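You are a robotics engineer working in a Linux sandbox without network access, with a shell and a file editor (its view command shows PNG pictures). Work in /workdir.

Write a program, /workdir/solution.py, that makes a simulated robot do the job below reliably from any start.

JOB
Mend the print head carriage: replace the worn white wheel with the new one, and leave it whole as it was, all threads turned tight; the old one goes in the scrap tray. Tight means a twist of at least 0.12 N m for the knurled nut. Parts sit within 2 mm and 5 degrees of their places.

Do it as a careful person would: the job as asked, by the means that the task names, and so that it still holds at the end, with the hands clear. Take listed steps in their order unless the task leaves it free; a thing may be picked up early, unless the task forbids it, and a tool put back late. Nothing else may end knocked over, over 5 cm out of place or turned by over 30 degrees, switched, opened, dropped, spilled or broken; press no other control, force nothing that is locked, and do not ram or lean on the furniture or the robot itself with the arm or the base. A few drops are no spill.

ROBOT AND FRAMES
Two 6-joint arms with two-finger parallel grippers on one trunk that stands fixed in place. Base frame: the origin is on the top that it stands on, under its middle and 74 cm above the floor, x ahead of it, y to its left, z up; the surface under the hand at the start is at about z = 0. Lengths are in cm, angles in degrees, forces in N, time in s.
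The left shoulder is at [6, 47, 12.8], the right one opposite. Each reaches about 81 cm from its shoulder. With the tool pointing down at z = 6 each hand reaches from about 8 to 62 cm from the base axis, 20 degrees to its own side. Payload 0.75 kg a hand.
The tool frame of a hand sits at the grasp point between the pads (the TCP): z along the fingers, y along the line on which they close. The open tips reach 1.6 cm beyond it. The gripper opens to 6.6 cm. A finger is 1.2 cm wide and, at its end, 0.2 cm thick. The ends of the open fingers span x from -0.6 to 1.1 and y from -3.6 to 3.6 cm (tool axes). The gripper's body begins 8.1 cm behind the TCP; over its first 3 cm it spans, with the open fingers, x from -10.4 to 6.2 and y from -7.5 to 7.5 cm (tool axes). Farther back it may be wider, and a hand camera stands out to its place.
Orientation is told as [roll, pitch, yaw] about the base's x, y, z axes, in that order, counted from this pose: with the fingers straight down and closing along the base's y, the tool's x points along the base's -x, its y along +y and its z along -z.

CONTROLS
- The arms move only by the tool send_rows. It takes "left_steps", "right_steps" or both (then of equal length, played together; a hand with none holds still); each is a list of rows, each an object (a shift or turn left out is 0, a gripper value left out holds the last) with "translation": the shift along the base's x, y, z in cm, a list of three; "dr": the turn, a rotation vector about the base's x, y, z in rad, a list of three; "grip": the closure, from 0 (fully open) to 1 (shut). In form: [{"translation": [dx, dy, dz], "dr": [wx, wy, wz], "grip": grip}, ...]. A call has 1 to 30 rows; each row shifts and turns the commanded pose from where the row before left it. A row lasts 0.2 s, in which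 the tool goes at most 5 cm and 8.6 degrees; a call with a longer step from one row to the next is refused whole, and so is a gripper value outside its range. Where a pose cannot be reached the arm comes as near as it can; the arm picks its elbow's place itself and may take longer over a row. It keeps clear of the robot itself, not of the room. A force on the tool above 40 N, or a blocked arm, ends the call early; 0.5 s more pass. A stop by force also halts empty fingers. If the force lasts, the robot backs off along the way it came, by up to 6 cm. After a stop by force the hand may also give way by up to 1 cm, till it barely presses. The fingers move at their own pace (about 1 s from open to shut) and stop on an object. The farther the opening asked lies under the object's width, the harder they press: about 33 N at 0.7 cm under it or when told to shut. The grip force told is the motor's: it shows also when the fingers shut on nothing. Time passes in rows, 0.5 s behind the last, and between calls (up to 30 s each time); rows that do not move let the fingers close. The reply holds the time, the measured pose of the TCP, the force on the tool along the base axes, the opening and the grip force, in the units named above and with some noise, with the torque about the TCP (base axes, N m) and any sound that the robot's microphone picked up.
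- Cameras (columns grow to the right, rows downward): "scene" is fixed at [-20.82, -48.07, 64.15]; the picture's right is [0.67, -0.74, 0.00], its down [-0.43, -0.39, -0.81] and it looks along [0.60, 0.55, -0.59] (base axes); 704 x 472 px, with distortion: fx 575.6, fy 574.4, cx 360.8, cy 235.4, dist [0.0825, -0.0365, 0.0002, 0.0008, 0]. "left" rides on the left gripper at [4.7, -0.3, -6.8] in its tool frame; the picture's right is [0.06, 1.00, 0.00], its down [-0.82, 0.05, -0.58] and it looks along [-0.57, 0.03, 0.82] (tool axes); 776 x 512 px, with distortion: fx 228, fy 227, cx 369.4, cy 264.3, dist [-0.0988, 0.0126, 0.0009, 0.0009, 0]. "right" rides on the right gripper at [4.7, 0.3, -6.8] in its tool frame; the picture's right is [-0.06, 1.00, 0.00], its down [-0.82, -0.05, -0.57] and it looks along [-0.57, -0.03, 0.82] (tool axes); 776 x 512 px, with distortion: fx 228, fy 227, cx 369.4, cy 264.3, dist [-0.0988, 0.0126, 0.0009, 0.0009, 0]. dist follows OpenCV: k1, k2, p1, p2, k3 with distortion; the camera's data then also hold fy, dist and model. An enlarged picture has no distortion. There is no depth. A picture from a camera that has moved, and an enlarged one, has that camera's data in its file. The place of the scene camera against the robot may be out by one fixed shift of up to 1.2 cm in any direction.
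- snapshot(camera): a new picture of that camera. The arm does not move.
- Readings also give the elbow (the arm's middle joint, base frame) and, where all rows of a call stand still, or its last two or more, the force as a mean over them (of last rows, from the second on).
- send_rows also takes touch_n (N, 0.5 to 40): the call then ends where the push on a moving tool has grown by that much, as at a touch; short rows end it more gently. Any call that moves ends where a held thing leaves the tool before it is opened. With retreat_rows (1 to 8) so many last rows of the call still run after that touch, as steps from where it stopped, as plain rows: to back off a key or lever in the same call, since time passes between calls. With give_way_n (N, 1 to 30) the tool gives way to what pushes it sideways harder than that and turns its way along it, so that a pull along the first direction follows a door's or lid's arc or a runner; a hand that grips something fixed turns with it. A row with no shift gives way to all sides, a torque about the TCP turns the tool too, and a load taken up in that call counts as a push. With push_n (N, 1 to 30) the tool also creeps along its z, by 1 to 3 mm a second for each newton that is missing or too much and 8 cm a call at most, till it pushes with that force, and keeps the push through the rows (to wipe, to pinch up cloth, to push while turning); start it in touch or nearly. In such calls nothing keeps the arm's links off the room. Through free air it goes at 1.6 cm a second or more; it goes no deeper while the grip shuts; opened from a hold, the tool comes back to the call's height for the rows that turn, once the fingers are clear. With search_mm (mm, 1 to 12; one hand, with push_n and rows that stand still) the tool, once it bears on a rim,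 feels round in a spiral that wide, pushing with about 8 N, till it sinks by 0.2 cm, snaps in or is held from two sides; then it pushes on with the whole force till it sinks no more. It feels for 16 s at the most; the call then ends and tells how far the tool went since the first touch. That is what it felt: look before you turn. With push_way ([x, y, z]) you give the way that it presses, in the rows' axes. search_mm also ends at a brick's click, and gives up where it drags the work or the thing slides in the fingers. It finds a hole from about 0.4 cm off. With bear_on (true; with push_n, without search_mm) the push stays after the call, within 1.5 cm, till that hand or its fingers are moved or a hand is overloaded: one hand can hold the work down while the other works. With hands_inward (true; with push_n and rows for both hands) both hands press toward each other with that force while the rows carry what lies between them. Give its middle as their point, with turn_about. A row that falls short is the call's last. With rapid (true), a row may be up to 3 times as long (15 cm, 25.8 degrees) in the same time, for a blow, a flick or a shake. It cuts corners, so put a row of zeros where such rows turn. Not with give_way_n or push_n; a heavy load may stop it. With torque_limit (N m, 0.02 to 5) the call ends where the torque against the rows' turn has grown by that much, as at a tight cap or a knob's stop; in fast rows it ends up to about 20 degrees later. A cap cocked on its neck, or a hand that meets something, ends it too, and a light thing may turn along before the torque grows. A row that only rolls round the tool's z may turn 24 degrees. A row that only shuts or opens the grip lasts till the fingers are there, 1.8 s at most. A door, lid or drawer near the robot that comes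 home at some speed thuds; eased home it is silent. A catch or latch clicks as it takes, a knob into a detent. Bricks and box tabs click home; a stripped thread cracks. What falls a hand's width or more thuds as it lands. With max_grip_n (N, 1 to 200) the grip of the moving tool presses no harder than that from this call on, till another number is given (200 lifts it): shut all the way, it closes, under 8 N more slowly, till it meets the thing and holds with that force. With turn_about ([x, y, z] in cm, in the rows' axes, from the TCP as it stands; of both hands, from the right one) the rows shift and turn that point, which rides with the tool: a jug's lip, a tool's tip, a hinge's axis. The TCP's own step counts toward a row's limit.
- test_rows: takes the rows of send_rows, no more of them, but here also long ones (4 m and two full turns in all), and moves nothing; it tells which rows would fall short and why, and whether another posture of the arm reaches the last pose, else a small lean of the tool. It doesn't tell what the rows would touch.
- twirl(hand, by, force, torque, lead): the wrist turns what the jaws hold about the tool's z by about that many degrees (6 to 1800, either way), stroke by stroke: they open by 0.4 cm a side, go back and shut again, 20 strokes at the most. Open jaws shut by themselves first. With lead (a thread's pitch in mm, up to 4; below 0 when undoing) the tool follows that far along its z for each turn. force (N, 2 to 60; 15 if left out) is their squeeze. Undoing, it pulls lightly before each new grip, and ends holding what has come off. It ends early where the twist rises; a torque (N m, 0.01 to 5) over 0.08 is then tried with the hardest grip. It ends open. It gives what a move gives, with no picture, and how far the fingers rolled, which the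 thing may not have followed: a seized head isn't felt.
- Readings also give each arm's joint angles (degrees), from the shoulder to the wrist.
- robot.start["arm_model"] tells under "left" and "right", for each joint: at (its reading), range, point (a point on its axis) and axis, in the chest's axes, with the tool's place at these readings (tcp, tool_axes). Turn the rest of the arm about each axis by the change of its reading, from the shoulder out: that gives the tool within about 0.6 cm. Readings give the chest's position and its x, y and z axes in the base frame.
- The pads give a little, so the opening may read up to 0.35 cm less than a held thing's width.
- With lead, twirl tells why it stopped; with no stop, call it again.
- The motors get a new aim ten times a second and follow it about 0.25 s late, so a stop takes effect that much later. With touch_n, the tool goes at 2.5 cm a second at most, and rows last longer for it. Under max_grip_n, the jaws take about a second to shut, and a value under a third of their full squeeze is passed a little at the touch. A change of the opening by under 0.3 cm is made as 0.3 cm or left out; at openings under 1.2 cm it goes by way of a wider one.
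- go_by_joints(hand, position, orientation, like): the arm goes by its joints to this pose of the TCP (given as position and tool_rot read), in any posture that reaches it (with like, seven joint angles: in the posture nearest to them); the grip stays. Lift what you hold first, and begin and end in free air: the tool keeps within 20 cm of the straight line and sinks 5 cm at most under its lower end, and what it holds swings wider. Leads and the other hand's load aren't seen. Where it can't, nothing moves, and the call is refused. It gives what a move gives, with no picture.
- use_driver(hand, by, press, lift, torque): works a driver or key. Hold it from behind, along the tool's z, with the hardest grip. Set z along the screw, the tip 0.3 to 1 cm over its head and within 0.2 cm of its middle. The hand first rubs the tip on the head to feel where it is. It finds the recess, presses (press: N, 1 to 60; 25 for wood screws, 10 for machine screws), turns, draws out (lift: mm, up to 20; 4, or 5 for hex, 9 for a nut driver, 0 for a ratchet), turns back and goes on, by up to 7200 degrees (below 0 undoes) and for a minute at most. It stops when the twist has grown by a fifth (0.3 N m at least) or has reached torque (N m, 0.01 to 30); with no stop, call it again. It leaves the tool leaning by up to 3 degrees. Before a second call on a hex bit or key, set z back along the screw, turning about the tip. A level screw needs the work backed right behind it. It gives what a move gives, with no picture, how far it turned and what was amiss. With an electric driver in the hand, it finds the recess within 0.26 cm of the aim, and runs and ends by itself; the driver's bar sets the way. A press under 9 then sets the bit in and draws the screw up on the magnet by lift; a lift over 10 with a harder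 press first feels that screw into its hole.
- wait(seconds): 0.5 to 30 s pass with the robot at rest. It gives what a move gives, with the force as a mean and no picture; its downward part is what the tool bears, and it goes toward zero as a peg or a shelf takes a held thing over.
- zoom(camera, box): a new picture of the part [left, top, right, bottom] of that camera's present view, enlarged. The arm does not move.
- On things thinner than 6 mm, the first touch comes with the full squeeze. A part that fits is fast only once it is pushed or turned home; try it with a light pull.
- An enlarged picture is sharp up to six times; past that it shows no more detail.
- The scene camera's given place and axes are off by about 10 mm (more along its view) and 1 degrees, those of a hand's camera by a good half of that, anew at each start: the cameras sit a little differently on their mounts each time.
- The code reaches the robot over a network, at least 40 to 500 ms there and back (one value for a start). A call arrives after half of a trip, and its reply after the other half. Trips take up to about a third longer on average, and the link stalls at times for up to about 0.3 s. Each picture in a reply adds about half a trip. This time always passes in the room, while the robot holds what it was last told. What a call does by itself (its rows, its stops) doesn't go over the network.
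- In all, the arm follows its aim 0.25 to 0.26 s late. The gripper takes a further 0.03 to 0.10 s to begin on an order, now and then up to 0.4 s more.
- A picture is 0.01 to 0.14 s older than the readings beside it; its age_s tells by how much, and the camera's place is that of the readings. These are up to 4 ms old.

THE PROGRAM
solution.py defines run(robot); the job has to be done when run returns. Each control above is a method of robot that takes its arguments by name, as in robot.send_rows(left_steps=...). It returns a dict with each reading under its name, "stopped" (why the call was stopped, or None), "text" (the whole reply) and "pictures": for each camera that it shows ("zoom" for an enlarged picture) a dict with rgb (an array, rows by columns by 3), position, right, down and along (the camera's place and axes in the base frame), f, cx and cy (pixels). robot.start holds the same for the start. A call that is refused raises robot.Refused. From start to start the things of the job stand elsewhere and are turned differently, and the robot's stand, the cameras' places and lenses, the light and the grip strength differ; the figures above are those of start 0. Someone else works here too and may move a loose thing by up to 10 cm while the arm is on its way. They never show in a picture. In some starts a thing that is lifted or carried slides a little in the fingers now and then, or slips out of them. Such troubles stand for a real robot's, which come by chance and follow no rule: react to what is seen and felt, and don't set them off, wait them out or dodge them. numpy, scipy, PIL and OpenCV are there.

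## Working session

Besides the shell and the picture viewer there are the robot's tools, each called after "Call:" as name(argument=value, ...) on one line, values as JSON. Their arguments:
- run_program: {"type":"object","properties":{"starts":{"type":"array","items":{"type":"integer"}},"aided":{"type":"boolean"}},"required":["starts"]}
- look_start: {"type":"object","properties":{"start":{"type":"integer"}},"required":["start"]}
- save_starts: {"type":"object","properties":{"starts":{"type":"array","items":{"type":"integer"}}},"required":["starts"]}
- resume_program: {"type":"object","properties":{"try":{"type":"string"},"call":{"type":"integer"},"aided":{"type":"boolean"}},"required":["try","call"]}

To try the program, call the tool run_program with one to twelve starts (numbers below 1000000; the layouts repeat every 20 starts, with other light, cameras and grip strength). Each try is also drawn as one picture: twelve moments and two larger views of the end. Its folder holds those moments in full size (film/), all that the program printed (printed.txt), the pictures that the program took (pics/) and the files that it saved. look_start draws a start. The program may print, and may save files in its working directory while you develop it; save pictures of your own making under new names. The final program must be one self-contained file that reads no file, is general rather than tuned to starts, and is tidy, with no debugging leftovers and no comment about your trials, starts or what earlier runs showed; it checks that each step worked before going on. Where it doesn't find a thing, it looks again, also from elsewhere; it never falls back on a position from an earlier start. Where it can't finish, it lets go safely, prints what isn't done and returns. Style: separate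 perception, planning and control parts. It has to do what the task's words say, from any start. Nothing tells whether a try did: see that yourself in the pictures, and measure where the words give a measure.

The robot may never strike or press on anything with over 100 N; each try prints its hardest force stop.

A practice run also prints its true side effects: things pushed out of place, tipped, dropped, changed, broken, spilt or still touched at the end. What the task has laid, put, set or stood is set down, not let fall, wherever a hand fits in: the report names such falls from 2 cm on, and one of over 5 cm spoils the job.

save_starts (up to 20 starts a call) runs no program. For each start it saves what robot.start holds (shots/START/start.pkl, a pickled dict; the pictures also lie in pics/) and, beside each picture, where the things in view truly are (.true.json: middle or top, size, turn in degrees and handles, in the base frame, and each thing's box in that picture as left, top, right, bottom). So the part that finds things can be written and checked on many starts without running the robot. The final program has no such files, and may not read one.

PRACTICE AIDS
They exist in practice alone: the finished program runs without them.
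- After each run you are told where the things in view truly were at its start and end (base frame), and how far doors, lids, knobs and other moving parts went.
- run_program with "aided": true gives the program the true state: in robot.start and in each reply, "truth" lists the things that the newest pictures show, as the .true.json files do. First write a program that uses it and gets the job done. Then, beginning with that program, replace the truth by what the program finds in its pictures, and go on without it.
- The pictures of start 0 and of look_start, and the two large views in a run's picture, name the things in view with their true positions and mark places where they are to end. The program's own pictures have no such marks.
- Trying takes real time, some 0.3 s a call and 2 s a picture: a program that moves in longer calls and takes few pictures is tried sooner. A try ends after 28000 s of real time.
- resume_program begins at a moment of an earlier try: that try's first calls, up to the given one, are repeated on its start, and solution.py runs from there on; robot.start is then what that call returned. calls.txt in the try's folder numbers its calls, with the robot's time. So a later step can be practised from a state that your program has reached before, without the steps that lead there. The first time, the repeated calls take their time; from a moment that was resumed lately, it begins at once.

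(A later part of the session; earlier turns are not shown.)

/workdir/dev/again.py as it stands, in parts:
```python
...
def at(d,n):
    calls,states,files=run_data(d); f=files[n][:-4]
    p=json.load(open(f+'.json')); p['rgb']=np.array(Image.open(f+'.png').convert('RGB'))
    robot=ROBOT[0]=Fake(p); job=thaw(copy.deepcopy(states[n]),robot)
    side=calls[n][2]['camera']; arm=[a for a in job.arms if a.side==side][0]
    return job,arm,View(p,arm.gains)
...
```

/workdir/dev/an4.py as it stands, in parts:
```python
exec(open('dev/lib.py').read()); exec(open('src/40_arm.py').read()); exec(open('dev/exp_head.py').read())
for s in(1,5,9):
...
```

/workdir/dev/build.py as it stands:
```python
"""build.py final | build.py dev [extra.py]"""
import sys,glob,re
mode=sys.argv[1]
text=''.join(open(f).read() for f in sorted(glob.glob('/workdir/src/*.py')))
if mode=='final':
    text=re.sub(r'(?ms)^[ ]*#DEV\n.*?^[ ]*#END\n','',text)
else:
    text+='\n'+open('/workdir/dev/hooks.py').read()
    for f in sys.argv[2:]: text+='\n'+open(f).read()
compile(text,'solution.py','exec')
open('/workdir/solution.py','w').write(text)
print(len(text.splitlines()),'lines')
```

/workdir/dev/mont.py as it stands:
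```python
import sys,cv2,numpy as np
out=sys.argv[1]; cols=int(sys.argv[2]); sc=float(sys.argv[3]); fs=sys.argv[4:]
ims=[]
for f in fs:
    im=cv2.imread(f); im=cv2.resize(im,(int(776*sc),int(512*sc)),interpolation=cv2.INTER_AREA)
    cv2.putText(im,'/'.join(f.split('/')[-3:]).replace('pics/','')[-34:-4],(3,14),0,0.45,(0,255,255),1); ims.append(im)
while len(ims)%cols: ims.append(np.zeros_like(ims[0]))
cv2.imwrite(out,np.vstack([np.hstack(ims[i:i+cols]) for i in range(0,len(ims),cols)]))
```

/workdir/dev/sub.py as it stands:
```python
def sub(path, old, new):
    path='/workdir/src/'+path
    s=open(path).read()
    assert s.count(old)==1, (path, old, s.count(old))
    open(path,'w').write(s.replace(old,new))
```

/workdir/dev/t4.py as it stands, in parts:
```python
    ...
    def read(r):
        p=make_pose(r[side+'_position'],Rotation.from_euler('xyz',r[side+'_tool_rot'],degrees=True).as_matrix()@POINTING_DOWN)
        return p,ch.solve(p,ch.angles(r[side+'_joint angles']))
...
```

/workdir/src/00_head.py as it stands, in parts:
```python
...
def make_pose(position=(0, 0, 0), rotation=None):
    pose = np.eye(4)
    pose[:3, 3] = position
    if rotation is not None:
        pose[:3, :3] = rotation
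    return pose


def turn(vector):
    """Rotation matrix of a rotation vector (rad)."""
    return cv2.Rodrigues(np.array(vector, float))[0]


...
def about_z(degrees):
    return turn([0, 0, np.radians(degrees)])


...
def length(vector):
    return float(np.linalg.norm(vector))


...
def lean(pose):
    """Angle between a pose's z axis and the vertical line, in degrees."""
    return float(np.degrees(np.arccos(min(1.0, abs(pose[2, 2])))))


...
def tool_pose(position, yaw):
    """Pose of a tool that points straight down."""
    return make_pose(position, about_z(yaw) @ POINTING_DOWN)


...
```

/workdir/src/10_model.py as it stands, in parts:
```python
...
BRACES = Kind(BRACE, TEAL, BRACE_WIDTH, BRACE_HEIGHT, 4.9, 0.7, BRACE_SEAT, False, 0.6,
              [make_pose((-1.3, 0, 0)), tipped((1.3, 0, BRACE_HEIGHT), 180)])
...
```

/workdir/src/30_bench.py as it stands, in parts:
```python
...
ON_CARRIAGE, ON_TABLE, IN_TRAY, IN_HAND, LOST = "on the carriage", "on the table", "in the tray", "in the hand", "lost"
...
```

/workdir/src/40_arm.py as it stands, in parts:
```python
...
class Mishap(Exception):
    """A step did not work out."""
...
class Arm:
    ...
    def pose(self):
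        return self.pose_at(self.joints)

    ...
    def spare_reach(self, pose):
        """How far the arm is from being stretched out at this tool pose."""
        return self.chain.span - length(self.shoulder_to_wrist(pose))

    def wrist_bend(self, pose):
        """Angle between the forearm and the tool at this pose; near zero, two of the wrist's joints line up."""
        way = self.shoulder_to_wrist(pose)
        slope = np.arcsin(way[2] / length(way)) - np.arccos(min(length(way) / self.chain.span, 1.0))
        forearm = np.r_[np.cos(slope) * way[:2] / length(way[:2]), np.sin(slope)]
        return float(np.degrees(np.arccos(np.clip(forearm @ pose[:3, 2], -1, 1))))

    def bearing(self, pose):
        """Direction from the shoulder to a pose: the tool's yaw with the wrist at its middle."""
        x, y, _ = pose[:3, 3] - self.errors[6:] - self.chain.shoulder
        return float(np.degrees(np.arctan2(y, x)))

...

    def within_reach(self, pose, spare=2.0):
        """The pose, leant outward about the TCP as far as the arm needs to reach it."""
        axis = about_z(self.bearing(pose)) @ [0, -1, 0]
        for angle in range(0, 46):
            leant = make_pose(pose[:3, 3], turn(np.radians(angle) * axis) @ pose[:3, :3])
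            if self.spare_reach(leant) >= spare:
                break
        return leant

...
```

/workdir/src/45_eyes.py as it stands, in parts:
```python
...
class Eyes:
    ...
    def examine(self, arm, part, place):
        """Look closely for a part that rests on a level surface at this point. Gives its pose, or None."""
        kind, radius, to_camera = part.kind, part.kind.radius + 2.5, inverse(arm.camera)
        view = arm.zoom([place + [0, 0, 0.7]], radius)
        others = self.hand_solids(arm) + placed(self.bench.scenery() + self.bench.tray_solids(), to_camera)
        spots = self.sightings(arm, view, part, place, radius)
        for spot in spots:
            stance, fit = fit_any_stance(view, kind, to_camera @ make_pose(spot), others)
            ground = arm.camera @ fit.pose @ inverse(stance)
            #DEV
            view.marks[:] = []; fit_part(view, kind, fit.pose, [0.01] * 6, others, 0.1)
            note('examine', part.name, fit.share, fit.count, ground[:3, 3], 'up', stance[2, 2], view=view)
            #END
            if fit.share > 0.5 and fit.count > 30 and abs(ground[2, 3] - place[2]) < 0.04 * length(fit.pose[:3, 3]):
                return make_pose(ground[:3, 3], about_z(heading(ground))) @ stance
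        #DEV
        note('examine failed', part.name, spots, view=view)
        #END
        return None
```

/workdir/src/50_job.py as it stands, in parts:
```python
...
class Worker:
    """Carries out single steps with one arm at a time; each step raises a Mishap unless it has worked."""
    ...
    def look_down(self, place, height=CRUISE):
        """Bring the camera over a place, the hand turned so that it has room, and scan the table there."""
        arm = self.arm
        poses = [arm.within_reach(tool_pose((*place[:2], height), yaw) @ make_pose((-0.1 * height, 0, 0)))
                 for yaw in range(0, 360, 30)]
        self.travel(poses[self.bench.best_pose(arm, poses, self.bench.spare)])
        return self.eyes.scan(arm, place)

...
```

View /workdir/view/a.png

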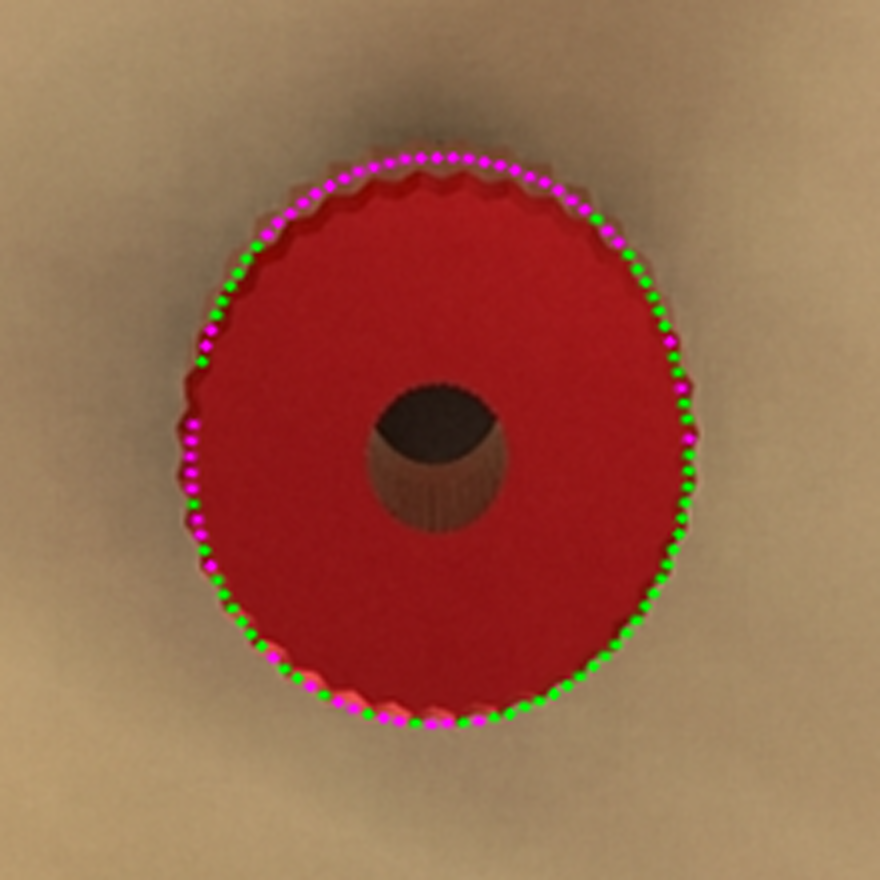

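```bash
cd /workdir && grep " examine " runs/02[0-9]_start*/notes.txt runs/030_start*/notes.txt | grep -v failed | python3 -c "
import sys,re,collections,numpy as np
rows=[]
for l in sys.stdin:
    m=re.search(r'runs/(\S+)/notes.txt:(\d+) \S+ examine (.*?) (\d\.\d\d) (\d+) (\[.*)',l)
    if m and 0.25<float(m[4])<0.60: rows.append((m[3][:3]+m[3][-1],float(m[4]),int(m[5]),m[1],m[2],m[6].strip()))
for r in sorted(rows,key=lambda r:(r[0][:3]+(r[0][3] if r[0][0]=='t' else ''),r[1])): print(*r)
" | head -120
```

```text
nut1 0.26 21 022_start55 148 [ 42.04 -10.65  -0.03]
nut1 0.26 23 022_start74 209 [ 15.9  -11.75   0.12]
nut1 0.26 28 022_start74 826 [ 15.95 -11.59  -0.07]
nut1 0.26 22 022_start74 850 [ 15.96 -11.62   0.12]
nut3 0.26 24 023_start58 322 [ 33.64 -32.4   -0.02] up 0.00
nut1 0.27 32 022_start74 193 [ 15.39 -11.53   0.21]
nut1 0.27 31 022_start74 248 [ 15.37 -11.51   0.18]
nut1 0.27 30 022_start74 260 [ 15.39 -11.53   0.22]
nut1 0.27 31 023_start76 568 [ 21.78 -11.72   0.18] up 1.00
nut1 0.28 33 022_start74 146 [ 15.9  -11.75   0.01]
nut1 0.28 24 022_start74 730 [ 16.   -11.63   0.11]
nut1 0.28 24 022_start74 795 [ 15.99 -11.62   0.14]
nut1 0.28 24 022_start74 838 [ 16.   -11.6   -0.07]
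nut1 0.28 31 023_start76 577 [ 21.76 -11.71   0.19] up 1.00
nut3 0.28 27 024_start53 532 [53.74 -8.76  0.01] up 1.00
nut1 0.29 33 022_start74 122 [ 15.89 -11.74  -0.02]
nut1 0.29 32 022_start74 128 [ 15.91 -11.72  -0.03]
nut1 0.29 32 022_start74 199 [ 15.4  -11.55   0.19]
nut1 0.29 33 022_start74 206 [ 15.95 -11.68   0.04]
nut1 0.29 32 022_start74 266 [ 15.38 -11.55   0.21]
nut1 0.29 33 022_start74 717 [ 15.97 -11.7    0.03]
nut1 0.29 25 022_start74 820 [ 15.96 -11.63   0.08]
nut1 0.29 28 022_start74 832 [ 15.93 -11.66   0.13]
nut1 0.29 33 022_start74 835 [ 16.   -11.59   0.02]
nut1 0.29 34 022_start74 847 [ 16.01 -11.59   0.01]
nut1 0.3 31 022_start55 132 [48.44  3.86 -0.03]
nut1 0.3 12 022_start55 235 [14.98 -0.75  0.01]
nut1 0.3 33 022_start74 140 [ 15.91 -11.74  -0.02]
nut1 0.3 34 022_start74 152 [ 15.93 -11.75  -0.01]
nut1 0.3 34 022_start74 279 [ 15.96 -11.64   0.03]
nut1 0.3 34 022_start74 733 [ 16.05 -11.63  -0.  ]
nut1 0.3 35 022_start74 749 [ 16.03 -11.62  -0.  ]
nut1 0.3 31 022_start74 776 [56.89 -6.51  0.04]
nut1 0.3 34 022_start74 798 [ 16.04 -11.61   0.01]
nut1 0.3 34 022_start74 841 [ 16.02 -11.62   0.02]
nut1 0.31 11 022_start55 196 [16.08  1.49 -0.  ]
nut1 0.31 26 022_start55 245 [ 42.03 -10.72  -0.02]
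nut1 0.31 35 022_start74 212 [ 16.02 -11.65   0.02]
nut1 0.31 37 022_start74 220 [52.37 -3.54  0.05]
nut1 0.31 36 022_start74 829 [ 16.03 -11.6   -0.01]
nut1 0.31 36 022_start74 861 [ 15.99 -11.63   0.  ]
nut1 0.32 19 022_start55 269 [14.92 -2.27  0.01]
nut1 0.32 19 022_start55 272 [15.4  -2.42  0.01]
nut1 0.32 41 022_start74 114 [ 15.8  -11.79  -0.11]
nut1 0.32 28 022_start74 119 [ 15.9  -11.92  -0.02]
nut1 0.32 26 022_start74 125 [ 15.81 -11.88  -0.07]
nut1 0.32 36 022_start74 134 [ 15.88 -11.7    0.  ]
nut1 0.32 35 022_start74 190 [ 15.7  -11.6    0.15]
nut1 0.32 35 022_start74 257 [ 15.69 -11.56   0.14]
nut1 0.32 37 022_start74 273 [ 15.9  -11.79   0.01]
nut1 0.32 27 022_start74 693 [56.68 10.4   0.05]
nut1 0.32 37 022_start74 815 [ 16.   -11.63   0.01]
nut1 0.32 36 022_start74 823 [ 16.01 -11.64   0.02]
nut1 0.32 35 022_start74 853 [ 15.99 -11.6    0.03]
nut1 0.33 12 022_start55 191 [16.11  1.55  0.  ]
nut1 0.33 30 022_start74 196 [ 15.48 -11.52   0.  ]
nut1 0.33 29 022_start74 203 [ 15.94 -11.6    0.  ]
nut1 0.33 24 022_start74 757 [57.39 -7.28  0.03]
nut1 0.34 25 022_start55 136 [51.02  1.79  0.01]
nut1 0.34 13 022_start55 179 [16.19  2.2  -0.01]
nut1 0.34 30 022_start74 149 [ 15.92 -11.84   0.02]
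nut1 0.34 30 022_start74 263 [ 15.48 -11.51  -0.  ]
nut3 0.34 27 024_start53 300 [53.48 -8.59  0.02] up 1.00
nut1 0.35 24 022_start55 136 [47.49  4.54 -0.  ]
nut1 0.35 13 022_start55 206 [15.76  1.28  0.  ]
nut2 0.35 27 022_start56 353 [ 47.03 -11.48   0.05]
nut1 0.35 29 022_start74 773 [60.07 -8.66 -0.01]
nut2 0.35 19 023_start59 277 [ 27.06 -36.77   0.01] up 0.00
nut3 0.35 26 029_start126 903 [ 28.64 -32.26  -0.05] up 0.00
nut1 0.36 13 022_start55 175 [16.24  2.21  0.  ]
nut2 0.36 28 022_start56 408 [ 47.06 -11.51   0.05]
nut3 0.36 28 022_start56 786 [ 47.04 -11.47   0.06]
nut1 0.36 32 022_start74 270 [ 15.91 -11.61   0.02]
nut1 0.37 14 022_start55 165 [16.4   2.66 -0.01]
nut2 0.37 28 022_start56 459 [ 46.99 -11.51   0.05]
nut3 0.37 29 022_start56 736 [ 47.01 -11.49   0.05]
nut2 0.37 38 023_start59 243 [ 44.06 -21.84   0.01] up 0.00
nut1 0.38 14 022_start55 201 [15.89  1.26 -0.  ]
nut1 0.38 30 022_start55 327 [ 45.66 -12.71   0.06]
nut3 0.38 30 022_start56 686 [ 47.01 -11.45   0.06]
nut3 0.38 29 022_start56 832 [ 47.04 -11.44   0.07]
nut1 0.38 26 022_start74 761 [60.34 -8.75 -0.04]
nut1 0.38 30 022_start74 769 [57.09 -7.62  0.03]
nut3 0.38 49 023_start53 761 [21.22 -2.48  0.1 ] up 1.00
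nut1 0.39 15 022_start55 141 [16.56  2.84  0.01]
nut2 0.39 29 022_start56 247 [ 47.01 -11.5    0.06]
nut2 0.39 30 022_start56 302 [ 47.02 -11.48   0.05]
nut3 0.4 31 022_start56 644 [ 47.04 -11.46   0.04]
nut1 0.41 15 022_start55 144 [16.48  2.73  0.  ]
nut1 0.41 25 022_start74 711 [61.9  -8.04  0.03]
nut3 0.41 46 023_start53 770 [21.13 -2.49  0.27] up 1.00
nut3 0.41 29 023_start58 310 [ 48.78 -17.45   0.03] up 1.00
nut1 0.42 33 022_start55 376 [ 45.62 -12.75   0.04]
nut1 0.43 16 022_start55 170 [16.34  2.5  -0.01]
nut1 0.43 31 022_start74 708 [57.49 -6.45  0.04]
nut1 0.44 35 022_start74 217 [47.98 -4.7  -0.03]
nut1 0.44 34 022_start74 686 [52.02 -6.65  0.  ]
nut3 0.44 51 023_start53 725 [21.1  -2.48  0.26] up 1.00
nut2 0.44 49 023_start59 283 [26.73 -6.84  0.13] up 0.00
nut3 0.45 35 022_start56 594 [ 46.96 -11.47   0.05]
nut1 0.46 42 022_start74 131 [ 15.83 -12.    -0.05]
nut1 0.46 38 022_start74 844 [ 15.96 -11.41  -0.01]
nut3 0.48 53 023_start53 732 [21.13 -2.46  0.08] up 1.00
nut1 0.48 59 023_start76 559 [ 21.61 -11.7    0.31] up 0.00
nut3 0.48 59 029_start127 430 [24.3  23.42 -0.13] up 1.00
nut1 0.49 45 022_start74 746 [ 16.04 -11.15  -0.03]
nut3 0.49 40 023_start53 722 [21.13 -2.5   0.12] up 1.00
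nut3 0.49 56 023_start53 741 [21.13 -2.46  0.1 ] up 1.00
nut1 0.49 59 023_start76 586 [ 21.59 -11.66   0.24] up 0.00
nut1 0.49 36 029_start121 896 [ 44.66 -24.71   0.05] up 0.68
nut1 0.5 45 022_start74 858 [ 16.08 -11.15  -0.03]
nut3 0.5 64 023_start53 717 [21.1  -2.54 -0.14] up 0.00
nut3 0.5 57 023_start53 750 [21.15 -2.48  0.09] up 1.00
nut3 0.5 58 023_start53 759 [21.12 -2.49  0.1 ] up 1.00
nut1 0.51 20 022_start74 714 [ 15.85 -11.72  -0.01]
nut3 0.51 42 023_start53 766 [21.13 -2.55  0.12] up 1.00
nut1 0.51 60 024_start76 522 [ 20.89 -12.14  -0.07] up 1.00
nut1 0.52 38 022_start74 284 [47.94 -4.72 -0.02]
nut1 0.52 48 022_start74 811 [ 16.05 -11.16  -0.03]
nut3 0.52 62 029_start127 440 [24.31 23.41 -0.14] up 1.00Exception ignored on flushing sys.stdout:
BrokenPipeError: [Errno 32] Broken pipe
```

```bash
cd /workdir && for s in 132 133 134 135 136 139 142 143; do echo "== $s"; sed -n '/=== scrap/,/=== pick up/p' runs/030_start$s/notes.txt | grep -v "===" | cut -c1-170; done
```

```text
== 132
385 486s scan [25.16 17.9 ] tray [25.18 17.8 ]
387 488s scan [25.18 17.8 ] tray [25.15 17.78]
388 488s held the worn wheel 0.82 358 [ 0.1  0.  -1.  -0.2 -1.3 -0. ] [0.27 0.   1.52] 1.76
388 488s lay the worn wheel left [25.43 17.93  1.92] 30.19 1.76 room 1.10 spare 23.57
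391 494s down [ 1.2 -2.3  1.5 -0.3 -0.3 -0.1] 
395 497s examine the worn wheel 0.88 221 [25.2  17.77  0.64] up 1.00
== 133
345 490s scan [30.78 13.32] tray None
347 492s scan [39.78 13.32] tray None
349 495s scan [21.78 13.32] tray None
351 497s scan [30.78  4.32] tray [30.61 13.38]
353 501s scan [30.61 13.38] tray None
354 501s held the worn wheel 0.86 367 [ 0.  -0.1 -0.8 -0.3 -0.9 -0. ] [ 0.22 -0.01  1.63] 0.63
354 501s lay the worn wheel right [30.64 13.14  2.17] -86.46 16.51 room 0.36 spare 1.82
357 507s down [ 1.2  2.   1.5  0.7 -0.3  0. ] 
361 510s examine the worn wheel 0.88 222 [30.91 14.04  0.52] up 1.00
== 134
334 498s scan [30.57 11.9 ] tray [30.19 11.56]
336 501s scan [30.19 11.56] tray [30.27 11.61]
337 501s held the worn wheel 0.84 359 [-0.6  0.  -0.9  0.3 -2.1  0. ] [0.24 0.   1.71] 2.33
337 501s lay the worn wheel right [30.49 11.83  2.4 ] 44.83 16.85 room 0.67 spare 1.68
341 512s down [-0.1  0.1 -0.9  0.3 -0.2  0.3] 
345 516s examine the worn wheel 0.99 241 [30.46 11.43  0.3 ] up 1.00
== 135
367 509s scan [24.78 21.72] tray [24.83 22.24]
369 511s scan [24.83 22.24] tray [24.77 22.21]
370 511s held the worn wheel 0.87 377 [ 0.4  0.1 -0.6 -0.  -1.2 -0. ] [0.3  0.01 1.56] 1.52
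370 511s lay the worn wheel left [25.1  22.3   1.95] 16.87 1.52 room 1.17 spare 27.43
373 517s down [ 1.1 -0.9  1.2 -0.3 -0.2 -0. ] 
377 520s examine the worn wheel 0.92 231 [24.74 22.64  0.62] up 1.00
== 136
393 510s scan [33.5  11.96] tray [33.35 12.08]
395 512s scan [33.35 12.08] tray [33.32 12.01]
396 512s held the worn wheel 0.88 381 [ 0.5  0.1 -1.4  0.1 -1.1  0. ] [0.33 0.01 1.7 ] 1.15
396 512s lay the worn wheel left [33.69 11.95  2.1 ] -8.54 1.15 room 0.86 spare 14.63
400 520s down [ 1.2 -1.3  1.3 -0.3 -0.2 -0.3] 
404 523s examine the worn wheel 0.95 239 [33.5  11.87  0.53] up 1.00
== 139
356 537s scan [32.93 10.31] tray [32.71 10.16]
358 539s scan [32.71 10.16] tray [32.74 10.12]
359 539s held the worn wheel 0.83 360 [-0.   0.1 -0.5  0.2 -0.9  0. ] [0.15 0.01 1.53] 1.32
359 539s lay the worn wheel left [32.78 10.3   1.92] 82.35 1.32 room 1.13 spare 14.53
364 550s down [ 1.3 -2.2  2.2 -0.8 -0.5 -0.1] 
368 554s examine the worn wheel 0.85 214 [32.39  9.97  0.65] up 1.00
== 142
335 454s scan [30.47 12.68] tray None
337 456s scan [39.47 12.68] tray None
339 459s scan [21.47 12.68] tray None
341 462s scan [30.47  3.68] tray None
343 466s scan [34. 10.] tray [30.32 12.64]
345 470s scan [30.32 12.64] tray None
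346 470s held the worn wheel 0.73 318 [ 0.5  0.  -0.5  0.  -1.1  0. ] [0.39 0.   1.67] 0.56
346 470s lay the worn wheel right [30.6  12.93  2.38] 44.94 16.44 room 0.59 spare 1.67
351 481s down [ 1.3  2.1  1.7  1.1 -0.4 -0.2] 
355 484s examine the worn wheel 0.96 236 [30.97 13.08  0.59] up 1.00
== 143
395 508s scan [37.16 10.47] tray [36.88 10.97]
397 510s scan [36.88 10.97] tray [36.85 10.9 ]
398 510s held the worn wheel 0.84 369 [ 0.3  0.1 -1.   0.4 -0.9  0. ] [0.15 0.01 1.55] 0.40
398 510s lay the worn wheel left [36.96 11.02  1.95] 53.47 0.40 room 0.96 spare 11.91
402 518s down [-0.6 -0.4  0.5 -0.4 -0.1 -0.2] 
406 521s examine the worn wheel 0.88 218 [36.31 11.3   0.48] up 1.00
```

```bash
cd /workdir && python3 dev/mont.py view/low.png 3 0.55 runs/030_start142/v0335_scan.jpg runs/030_start142/v0337_scan.jpg runs/030_start142/v0339_scan.jpg runs/030_start142/v0341_scan.jpg runs/030_start142/v0343_scan.jpg runs/030_start142/v0345_scan.jpg
```

```text
(no output)
```

View /workdir/view/low.png

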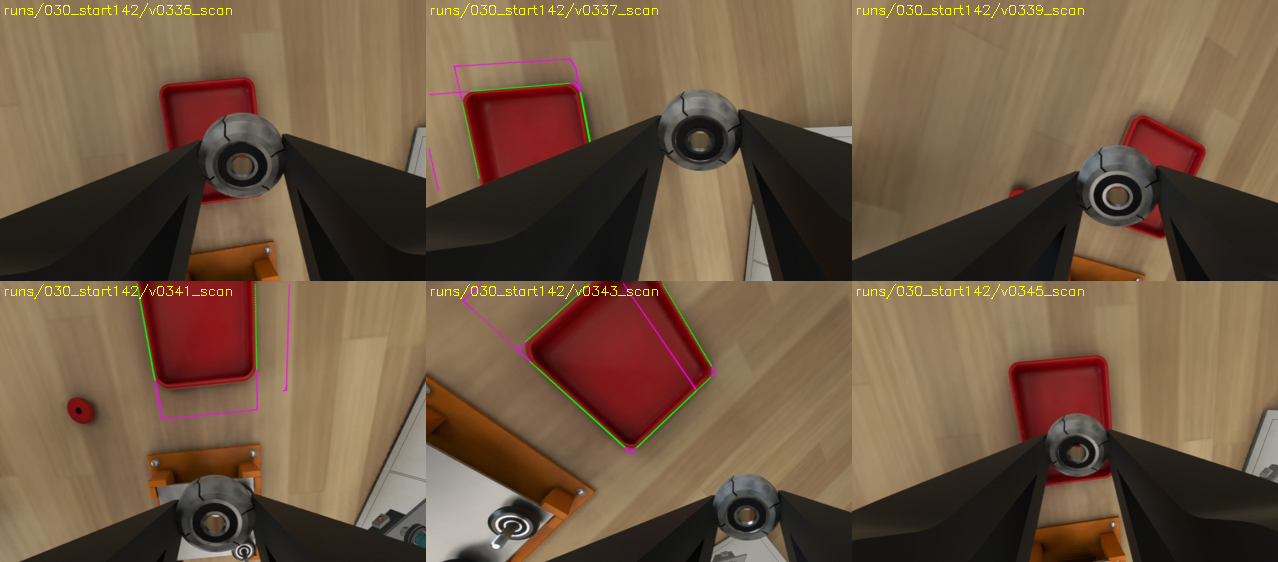

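```bash
cd /workdir && cp -r src /tmp/src_030 && python3 - <<'E'
exec(open('/workdir/dev/sub.py').read())
sub('40_arm.py','''    def within_reach(self, pose, spare=2.0):
        """The pose, leant outward about the TCP as far as the arm needs to reach it."""
        axis = about_z(self.bearing(pose)) @ [0, -1, 0]
        for angle in range(0, 46):
            leant = make_pose(pose[:3, 3], turn(np.radians(angle) * axis) @ pose[:3, :3])
''','''    def within_reach(self, pose, spare=2.0, below=0.0):
        """The pose, leant outward about the TCP or a point below it, as far as the arm needs to reach it."""
        axis, pivot = about_z(self.bearing(pose)) @ [0, -1, 0], pose[:3, 3] - [0, 0, below]
        for angle in range(0, 46):
            leant = make_pose(pivot, turn(np.radians(angle) * axis)) @ make_pose(-pivot) @ pose
''')
sub('50_job.py','''        poses = [arm.within_reach(tool_pose((*place[:2], height), yaw) @ make_pose((-0.1 * height, 0, 0)))
''','''        poses = [arm.within_reach(tool_pose((*place[:2], height), yaw) @ make_pose((-0.1 * height, 0, 0)), below=height)
''')
sub('45_eyes.py','''            if fit.share > 0.5 and fit.count > 30 and abs(ground[2, 3] - place[2]) < 0.04 * length(fit.pose[:3, 3]):
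''','''            expected = part.state == ON_TABLE and length((ground[:3, 3] - part.middle)[:2]) < 0.8
            resting = abs(ground[2, 3] - place[2]) < 0.04 * length(fit.pose[:3, 3])
            if resting and fit.share > (0.38 if expected else 0.5) and fit.count > 30:
''')
E
cat > dev/t45.py <<'E'
exec(open('/workdir/dev/again.py').read())
job,arm,view=at('runs/030_start142',335)
print('span',arm.chain.span,'hand',arm.chain.hand)
for place in [(30.5,12.7),(39.5,12.7),(42,0),(42,10),(34,10),(48,-5),(55,0)]:
  for h in (14.5,21):
    p=tool_pose((*place,h),30)@make_pose((-0.1*h,0,0))
    a=arm.within_reach(p); b=arm.within_reach(p,below=h)
    print(place,h,'spare %.1f'%arm.spare_reach(p),'lean old %.0f new %.0f'%(lean(a),lean(b)),b[:3,3],'bend %.0f %.0f'%(arm.wrist_bend(a),arm.wrist_bend(b)))
E
python3 dev/t45.py
```

```text
span 60.58572816434897 hand 19.973389797970306
(30.5, 12.7) 14.5 spare -7.7 lean old 29 new 17 [30.15  9.5  13.87] bend 64 77
(30.5, 12.7) 21 spare -10.5 lean old 37 new 19 [29.69  7.44 19.86] bend 62 81
(39.5, 12.7) 14.5 spare -11.5 lean old 40 new 23 [37.99  8.48 13.35] bend 51 70
(39.5, 12.7) 21 spare -14.2 lean old 45 new 24 [37.12  6.31 19.18] bend 56 74
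(42, 0) 14.5 spare -2.7 lean old 14 new 9 [41.88 -1.08 14.32] bend 82 86
(42, 0) 21 spare -5.7 lean old 24 new 12 [41.16 -2.41 20.54] bend 77 90
(42, 10) 14.5 spare -10.5 lean old 37 new 22 [40.37  6.13 13.44] bend 55 70
(42, 10) 21 spare -13.2 lean old 45 new 22 [39.6   4.41 19.47] bend 52 79
(34, 10) 14.5 spare -6.8 lean old 26 new 15 [33.61  7.35 14.01] bend 68 80
(34, 10) 21 spare -9.6 lean old 35 new 17 [33.09  5.55 20.08] bend 64 85
(48, -5) 14.5 spare -2.8 lean old 15 new 9 [47.66 -5.88 14.32] bend 80 86
(48, -5) 21 spare -5.9 lean old 24 new 12 [46.73 -7.04 20.54] bend 77 90
(55, 0) 14.5 spare -10.9 lean old 38 new 22 [52.35 -3.05 13.44] bend 54 72
(55, 0) 21 spare -13.7 lean old 45 new 23 [50.9  -4.63 19.33] bend 54 76
```

```bash
cd /workdir && cat dev/res.py; grep "===" runs/030_start142/notes.txt; cat > dev/x7.py <<'E'
# the brace can neither be put on nor set aside: exercises the last resort
_put,_aside=Worker.put_on,Worker.set_aside
def put_on(self,part):
    if part.kind is BRACES: raise Mishap('test')
    return _put(self,part)
def set_aside(self,part,arms=None):
    if part.kind is BRACES: raise Mishap('test')
    return _aside(self,part,arms)
Worker.put_on,Worker.set_aside=put_on,set_aside
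E
```

```text
"""res.py run_folder call [stop-prefix] [extra.py]: build a solution that resumes there"""
import sys,os
d,k=sys.argv[1],int(sys.argv[2]); stop=sys.argv[3] if len(sys.argv)>3 and sys.argv[3]!='-' else None
open('/workdir/dev/_res.py','w').write("STATE='%s'; STOP=%r\n"%(open(d+'/state%04d.txt'%k).read(),stop))
os.system('python3 /workdir/dev/build.py dev /workdir/dev/_res.py '+' '.join(sys.argv[4:]))
26 22s === find the new wheel
29 26s === take off nut 1
89 124s === set aside nut 1
99 135s === take off nut 2
164 242s === set aside nut 2
174 254s === take off nut 3
244 366s === set aside nut 3
255 379s === take off the brace
282 401s === set aside the brace
294 415s === pick out the match of the new wheel
297 425s === take off the worn wheel
333 450s === scrap the worn wheel
355 484s === pick up the new wheel
368 502s === put on the new wheel
385 519s === seat the new wheel
387 521s === pick up the brace
401 546s === put on the brace
418 561s === seat the brace
420 563s === pick up nut 1
429 576s === find nut 1
433 579s === pick up nut 1
446 596s === put on nut 1
456 606s === tighten nut 1
536 721s === pick up nut 2
548 734s === put on nut 2
563 756s === tighten nut 2
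656 887s === pick up nut 3
669 902s === put on nut 3
693 922s === tighten nut 3
790 1061s === end
```

```bash
cd /workdir && python3 dev/res.py runs/030_start142 333 - dev/x7.py
```

```text
2081 lines
```

Call:
resume_program(try="030_start142", call=333)

```text
start 142: the program ran to its end; ended at 569 s after 82 calls; force stops 0; side effects: none; picture: runs/031_start142/film.png
truly, at the start (base frame, cm): wheel middle [14.8, -10.3, 0.5], turned 76.0 degrees; wheel middle [32.0, -2.4, 6.0], turned -90.0 degrees; wheel middle [32.0, -7.6, 6.0], turned -90.0 degrees; wheel brace middle [29.0, -5.0, 7.4], turned -90.0 degrees; knurled nut middle [26.0, -5.0, 9.1], turned -90.0 degrees; knurled nut middle [32.0, -2.4, 9.1], turned -90.0 degrees; knurled nut middle [32.0, -7.6, 9.1], turned -90.0 degrees; worn white wheel middle [26.0, -5.0, 6.0], turned -90.0 degrees; scrap top [30.0, 12.0, 0.4], turned -90.0 degrees; spare print head middle [29.0, -5.0, 5.3], turned -90.0 degrees; scrap tray middle [30.0, 12.0, 1.1], turned -90.0 degrees; carriage leaflet middle [55.2, -11.6, 13.3], turned -106.0 degrees; double gear middle [26.0, -41.0, 1.2], turned -90.0 degrees; motor pinion middle [34.0, -42.0, 0.7], turned -90.0 degrees; belt pulley middle [41.5, -42.5, 0.7], turned -90.0 degrees; output gear middle [35.0, -50.0, 2.0], turned -90.0 degrees
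truly, at the end (base frame, cm): wheel middle [26.1, -4.9, 6.0], turned -13.0 degrees; wheel middle [32.0, -2.4, 6.0], turned -90.0 degrees; wheel middle [32.0, -7.5, 6.0], turned -90.0 degrees; wheel brace middle [20.2, -25.1, 0.9], turned -92.0 degrees; knurled nut middle [26.3, -18.5, 0.7], turned 47.0 degrees; knurled nut middle [18.4, 5.5, 0.7], turned 76.0 degrees; knurled nut middle [19.2, -16.4, 0.7], turned 93.0 degrees; worn white wheel middle [30.7, 12.2, 0.9], turned -46.0 degrees; scrap top [30.4, 11.8, 0.4], turned -90.0 degrees; double gear middle [26.0, -41.0, 1.2], turned -90.0 degrees; double gear middle [26.0, -50.0, 1.2], turned -90.0 degrees; motor pinion middle [34.0, -42.0, 0.7], turned -90.0 degrees; motor shaft middle [27.5, -61.4, 6.9], turned to -0.0 degrees (shut 0.0, open 360.0); output gear middle [35.0, -50.0, 2.0], turned -90.0 degrees; scrap tray middle [30.4, 11.8, 1.1], turned -90.0 degrees; belt pulley middle [41.5, -42.5, 0.7], turned -90.0 degrees
truly, parts that move: motor shaft turns from 0 (shut) to 360 (open) degrees: -0 at the start, -0 to -0 on the way, -0 at the end
Trouble (put on the brace): test
Trouble (put on the brace): test
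Trouble (put on the brace): test
Trouble (put on the brace): test
Trouble (put on the brace): test
Trouble (put on the brace): test
Trouble (set aside the brace): test
Trouble (set aside the brace): test
Trouble (set aside the brace): test
Trouble (set aside the brace): test
Trouble (set aside the brace): test
Trouble (set aside the brace): test
Not done: the brace is not on the carriage but on the table; nut 1 is not on the carriage but on the table; nut 2 is not on the carriage but on the table; nut 3 is not on the carriage but on the table
```

```bash
cd /workdir && sed -n '/=== scrap/,/=== pick up/p' runs/031_start142/notes.txt | cut -c1-150; python3 dev/build.py dev; python3 -c "
import random
r=random.Random(7)
print([20*r.randrange(100,49000)+k for k in (4,5,6,7,8,9,10,11,0,2,17,13)])"
```

```text
333 0s === scrap the worn wheel
335 452s scan [30.47 12.68] tray [30.47 12.66]
337 458s scan [30.47 12.66] tray [30.43 12.7 ]
338 458s held the worn wheel 0.87 376 [ 0.5  0.  -0.4  0.1 -0.6  0. ] [0.39 0.   1.68] 0.11
338 458s lay the worn wheel right [30.7  12.98  2.39] 44.70 16.95 room 0.60 spare 1.76
341 466s down [ 0.6  1.4  1.3  0.5 -0.1 -0. ] 
345 470s examine the worn wheel 0.97 247 [30.92 12.88  0.61] up 1.00
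345 470s === pick up the new wheel
2069 lines
[426444, 199725, 519506, 855187, 65288, 96949, 704390, 125371, 481300, 765862, 78037, 667113]
```

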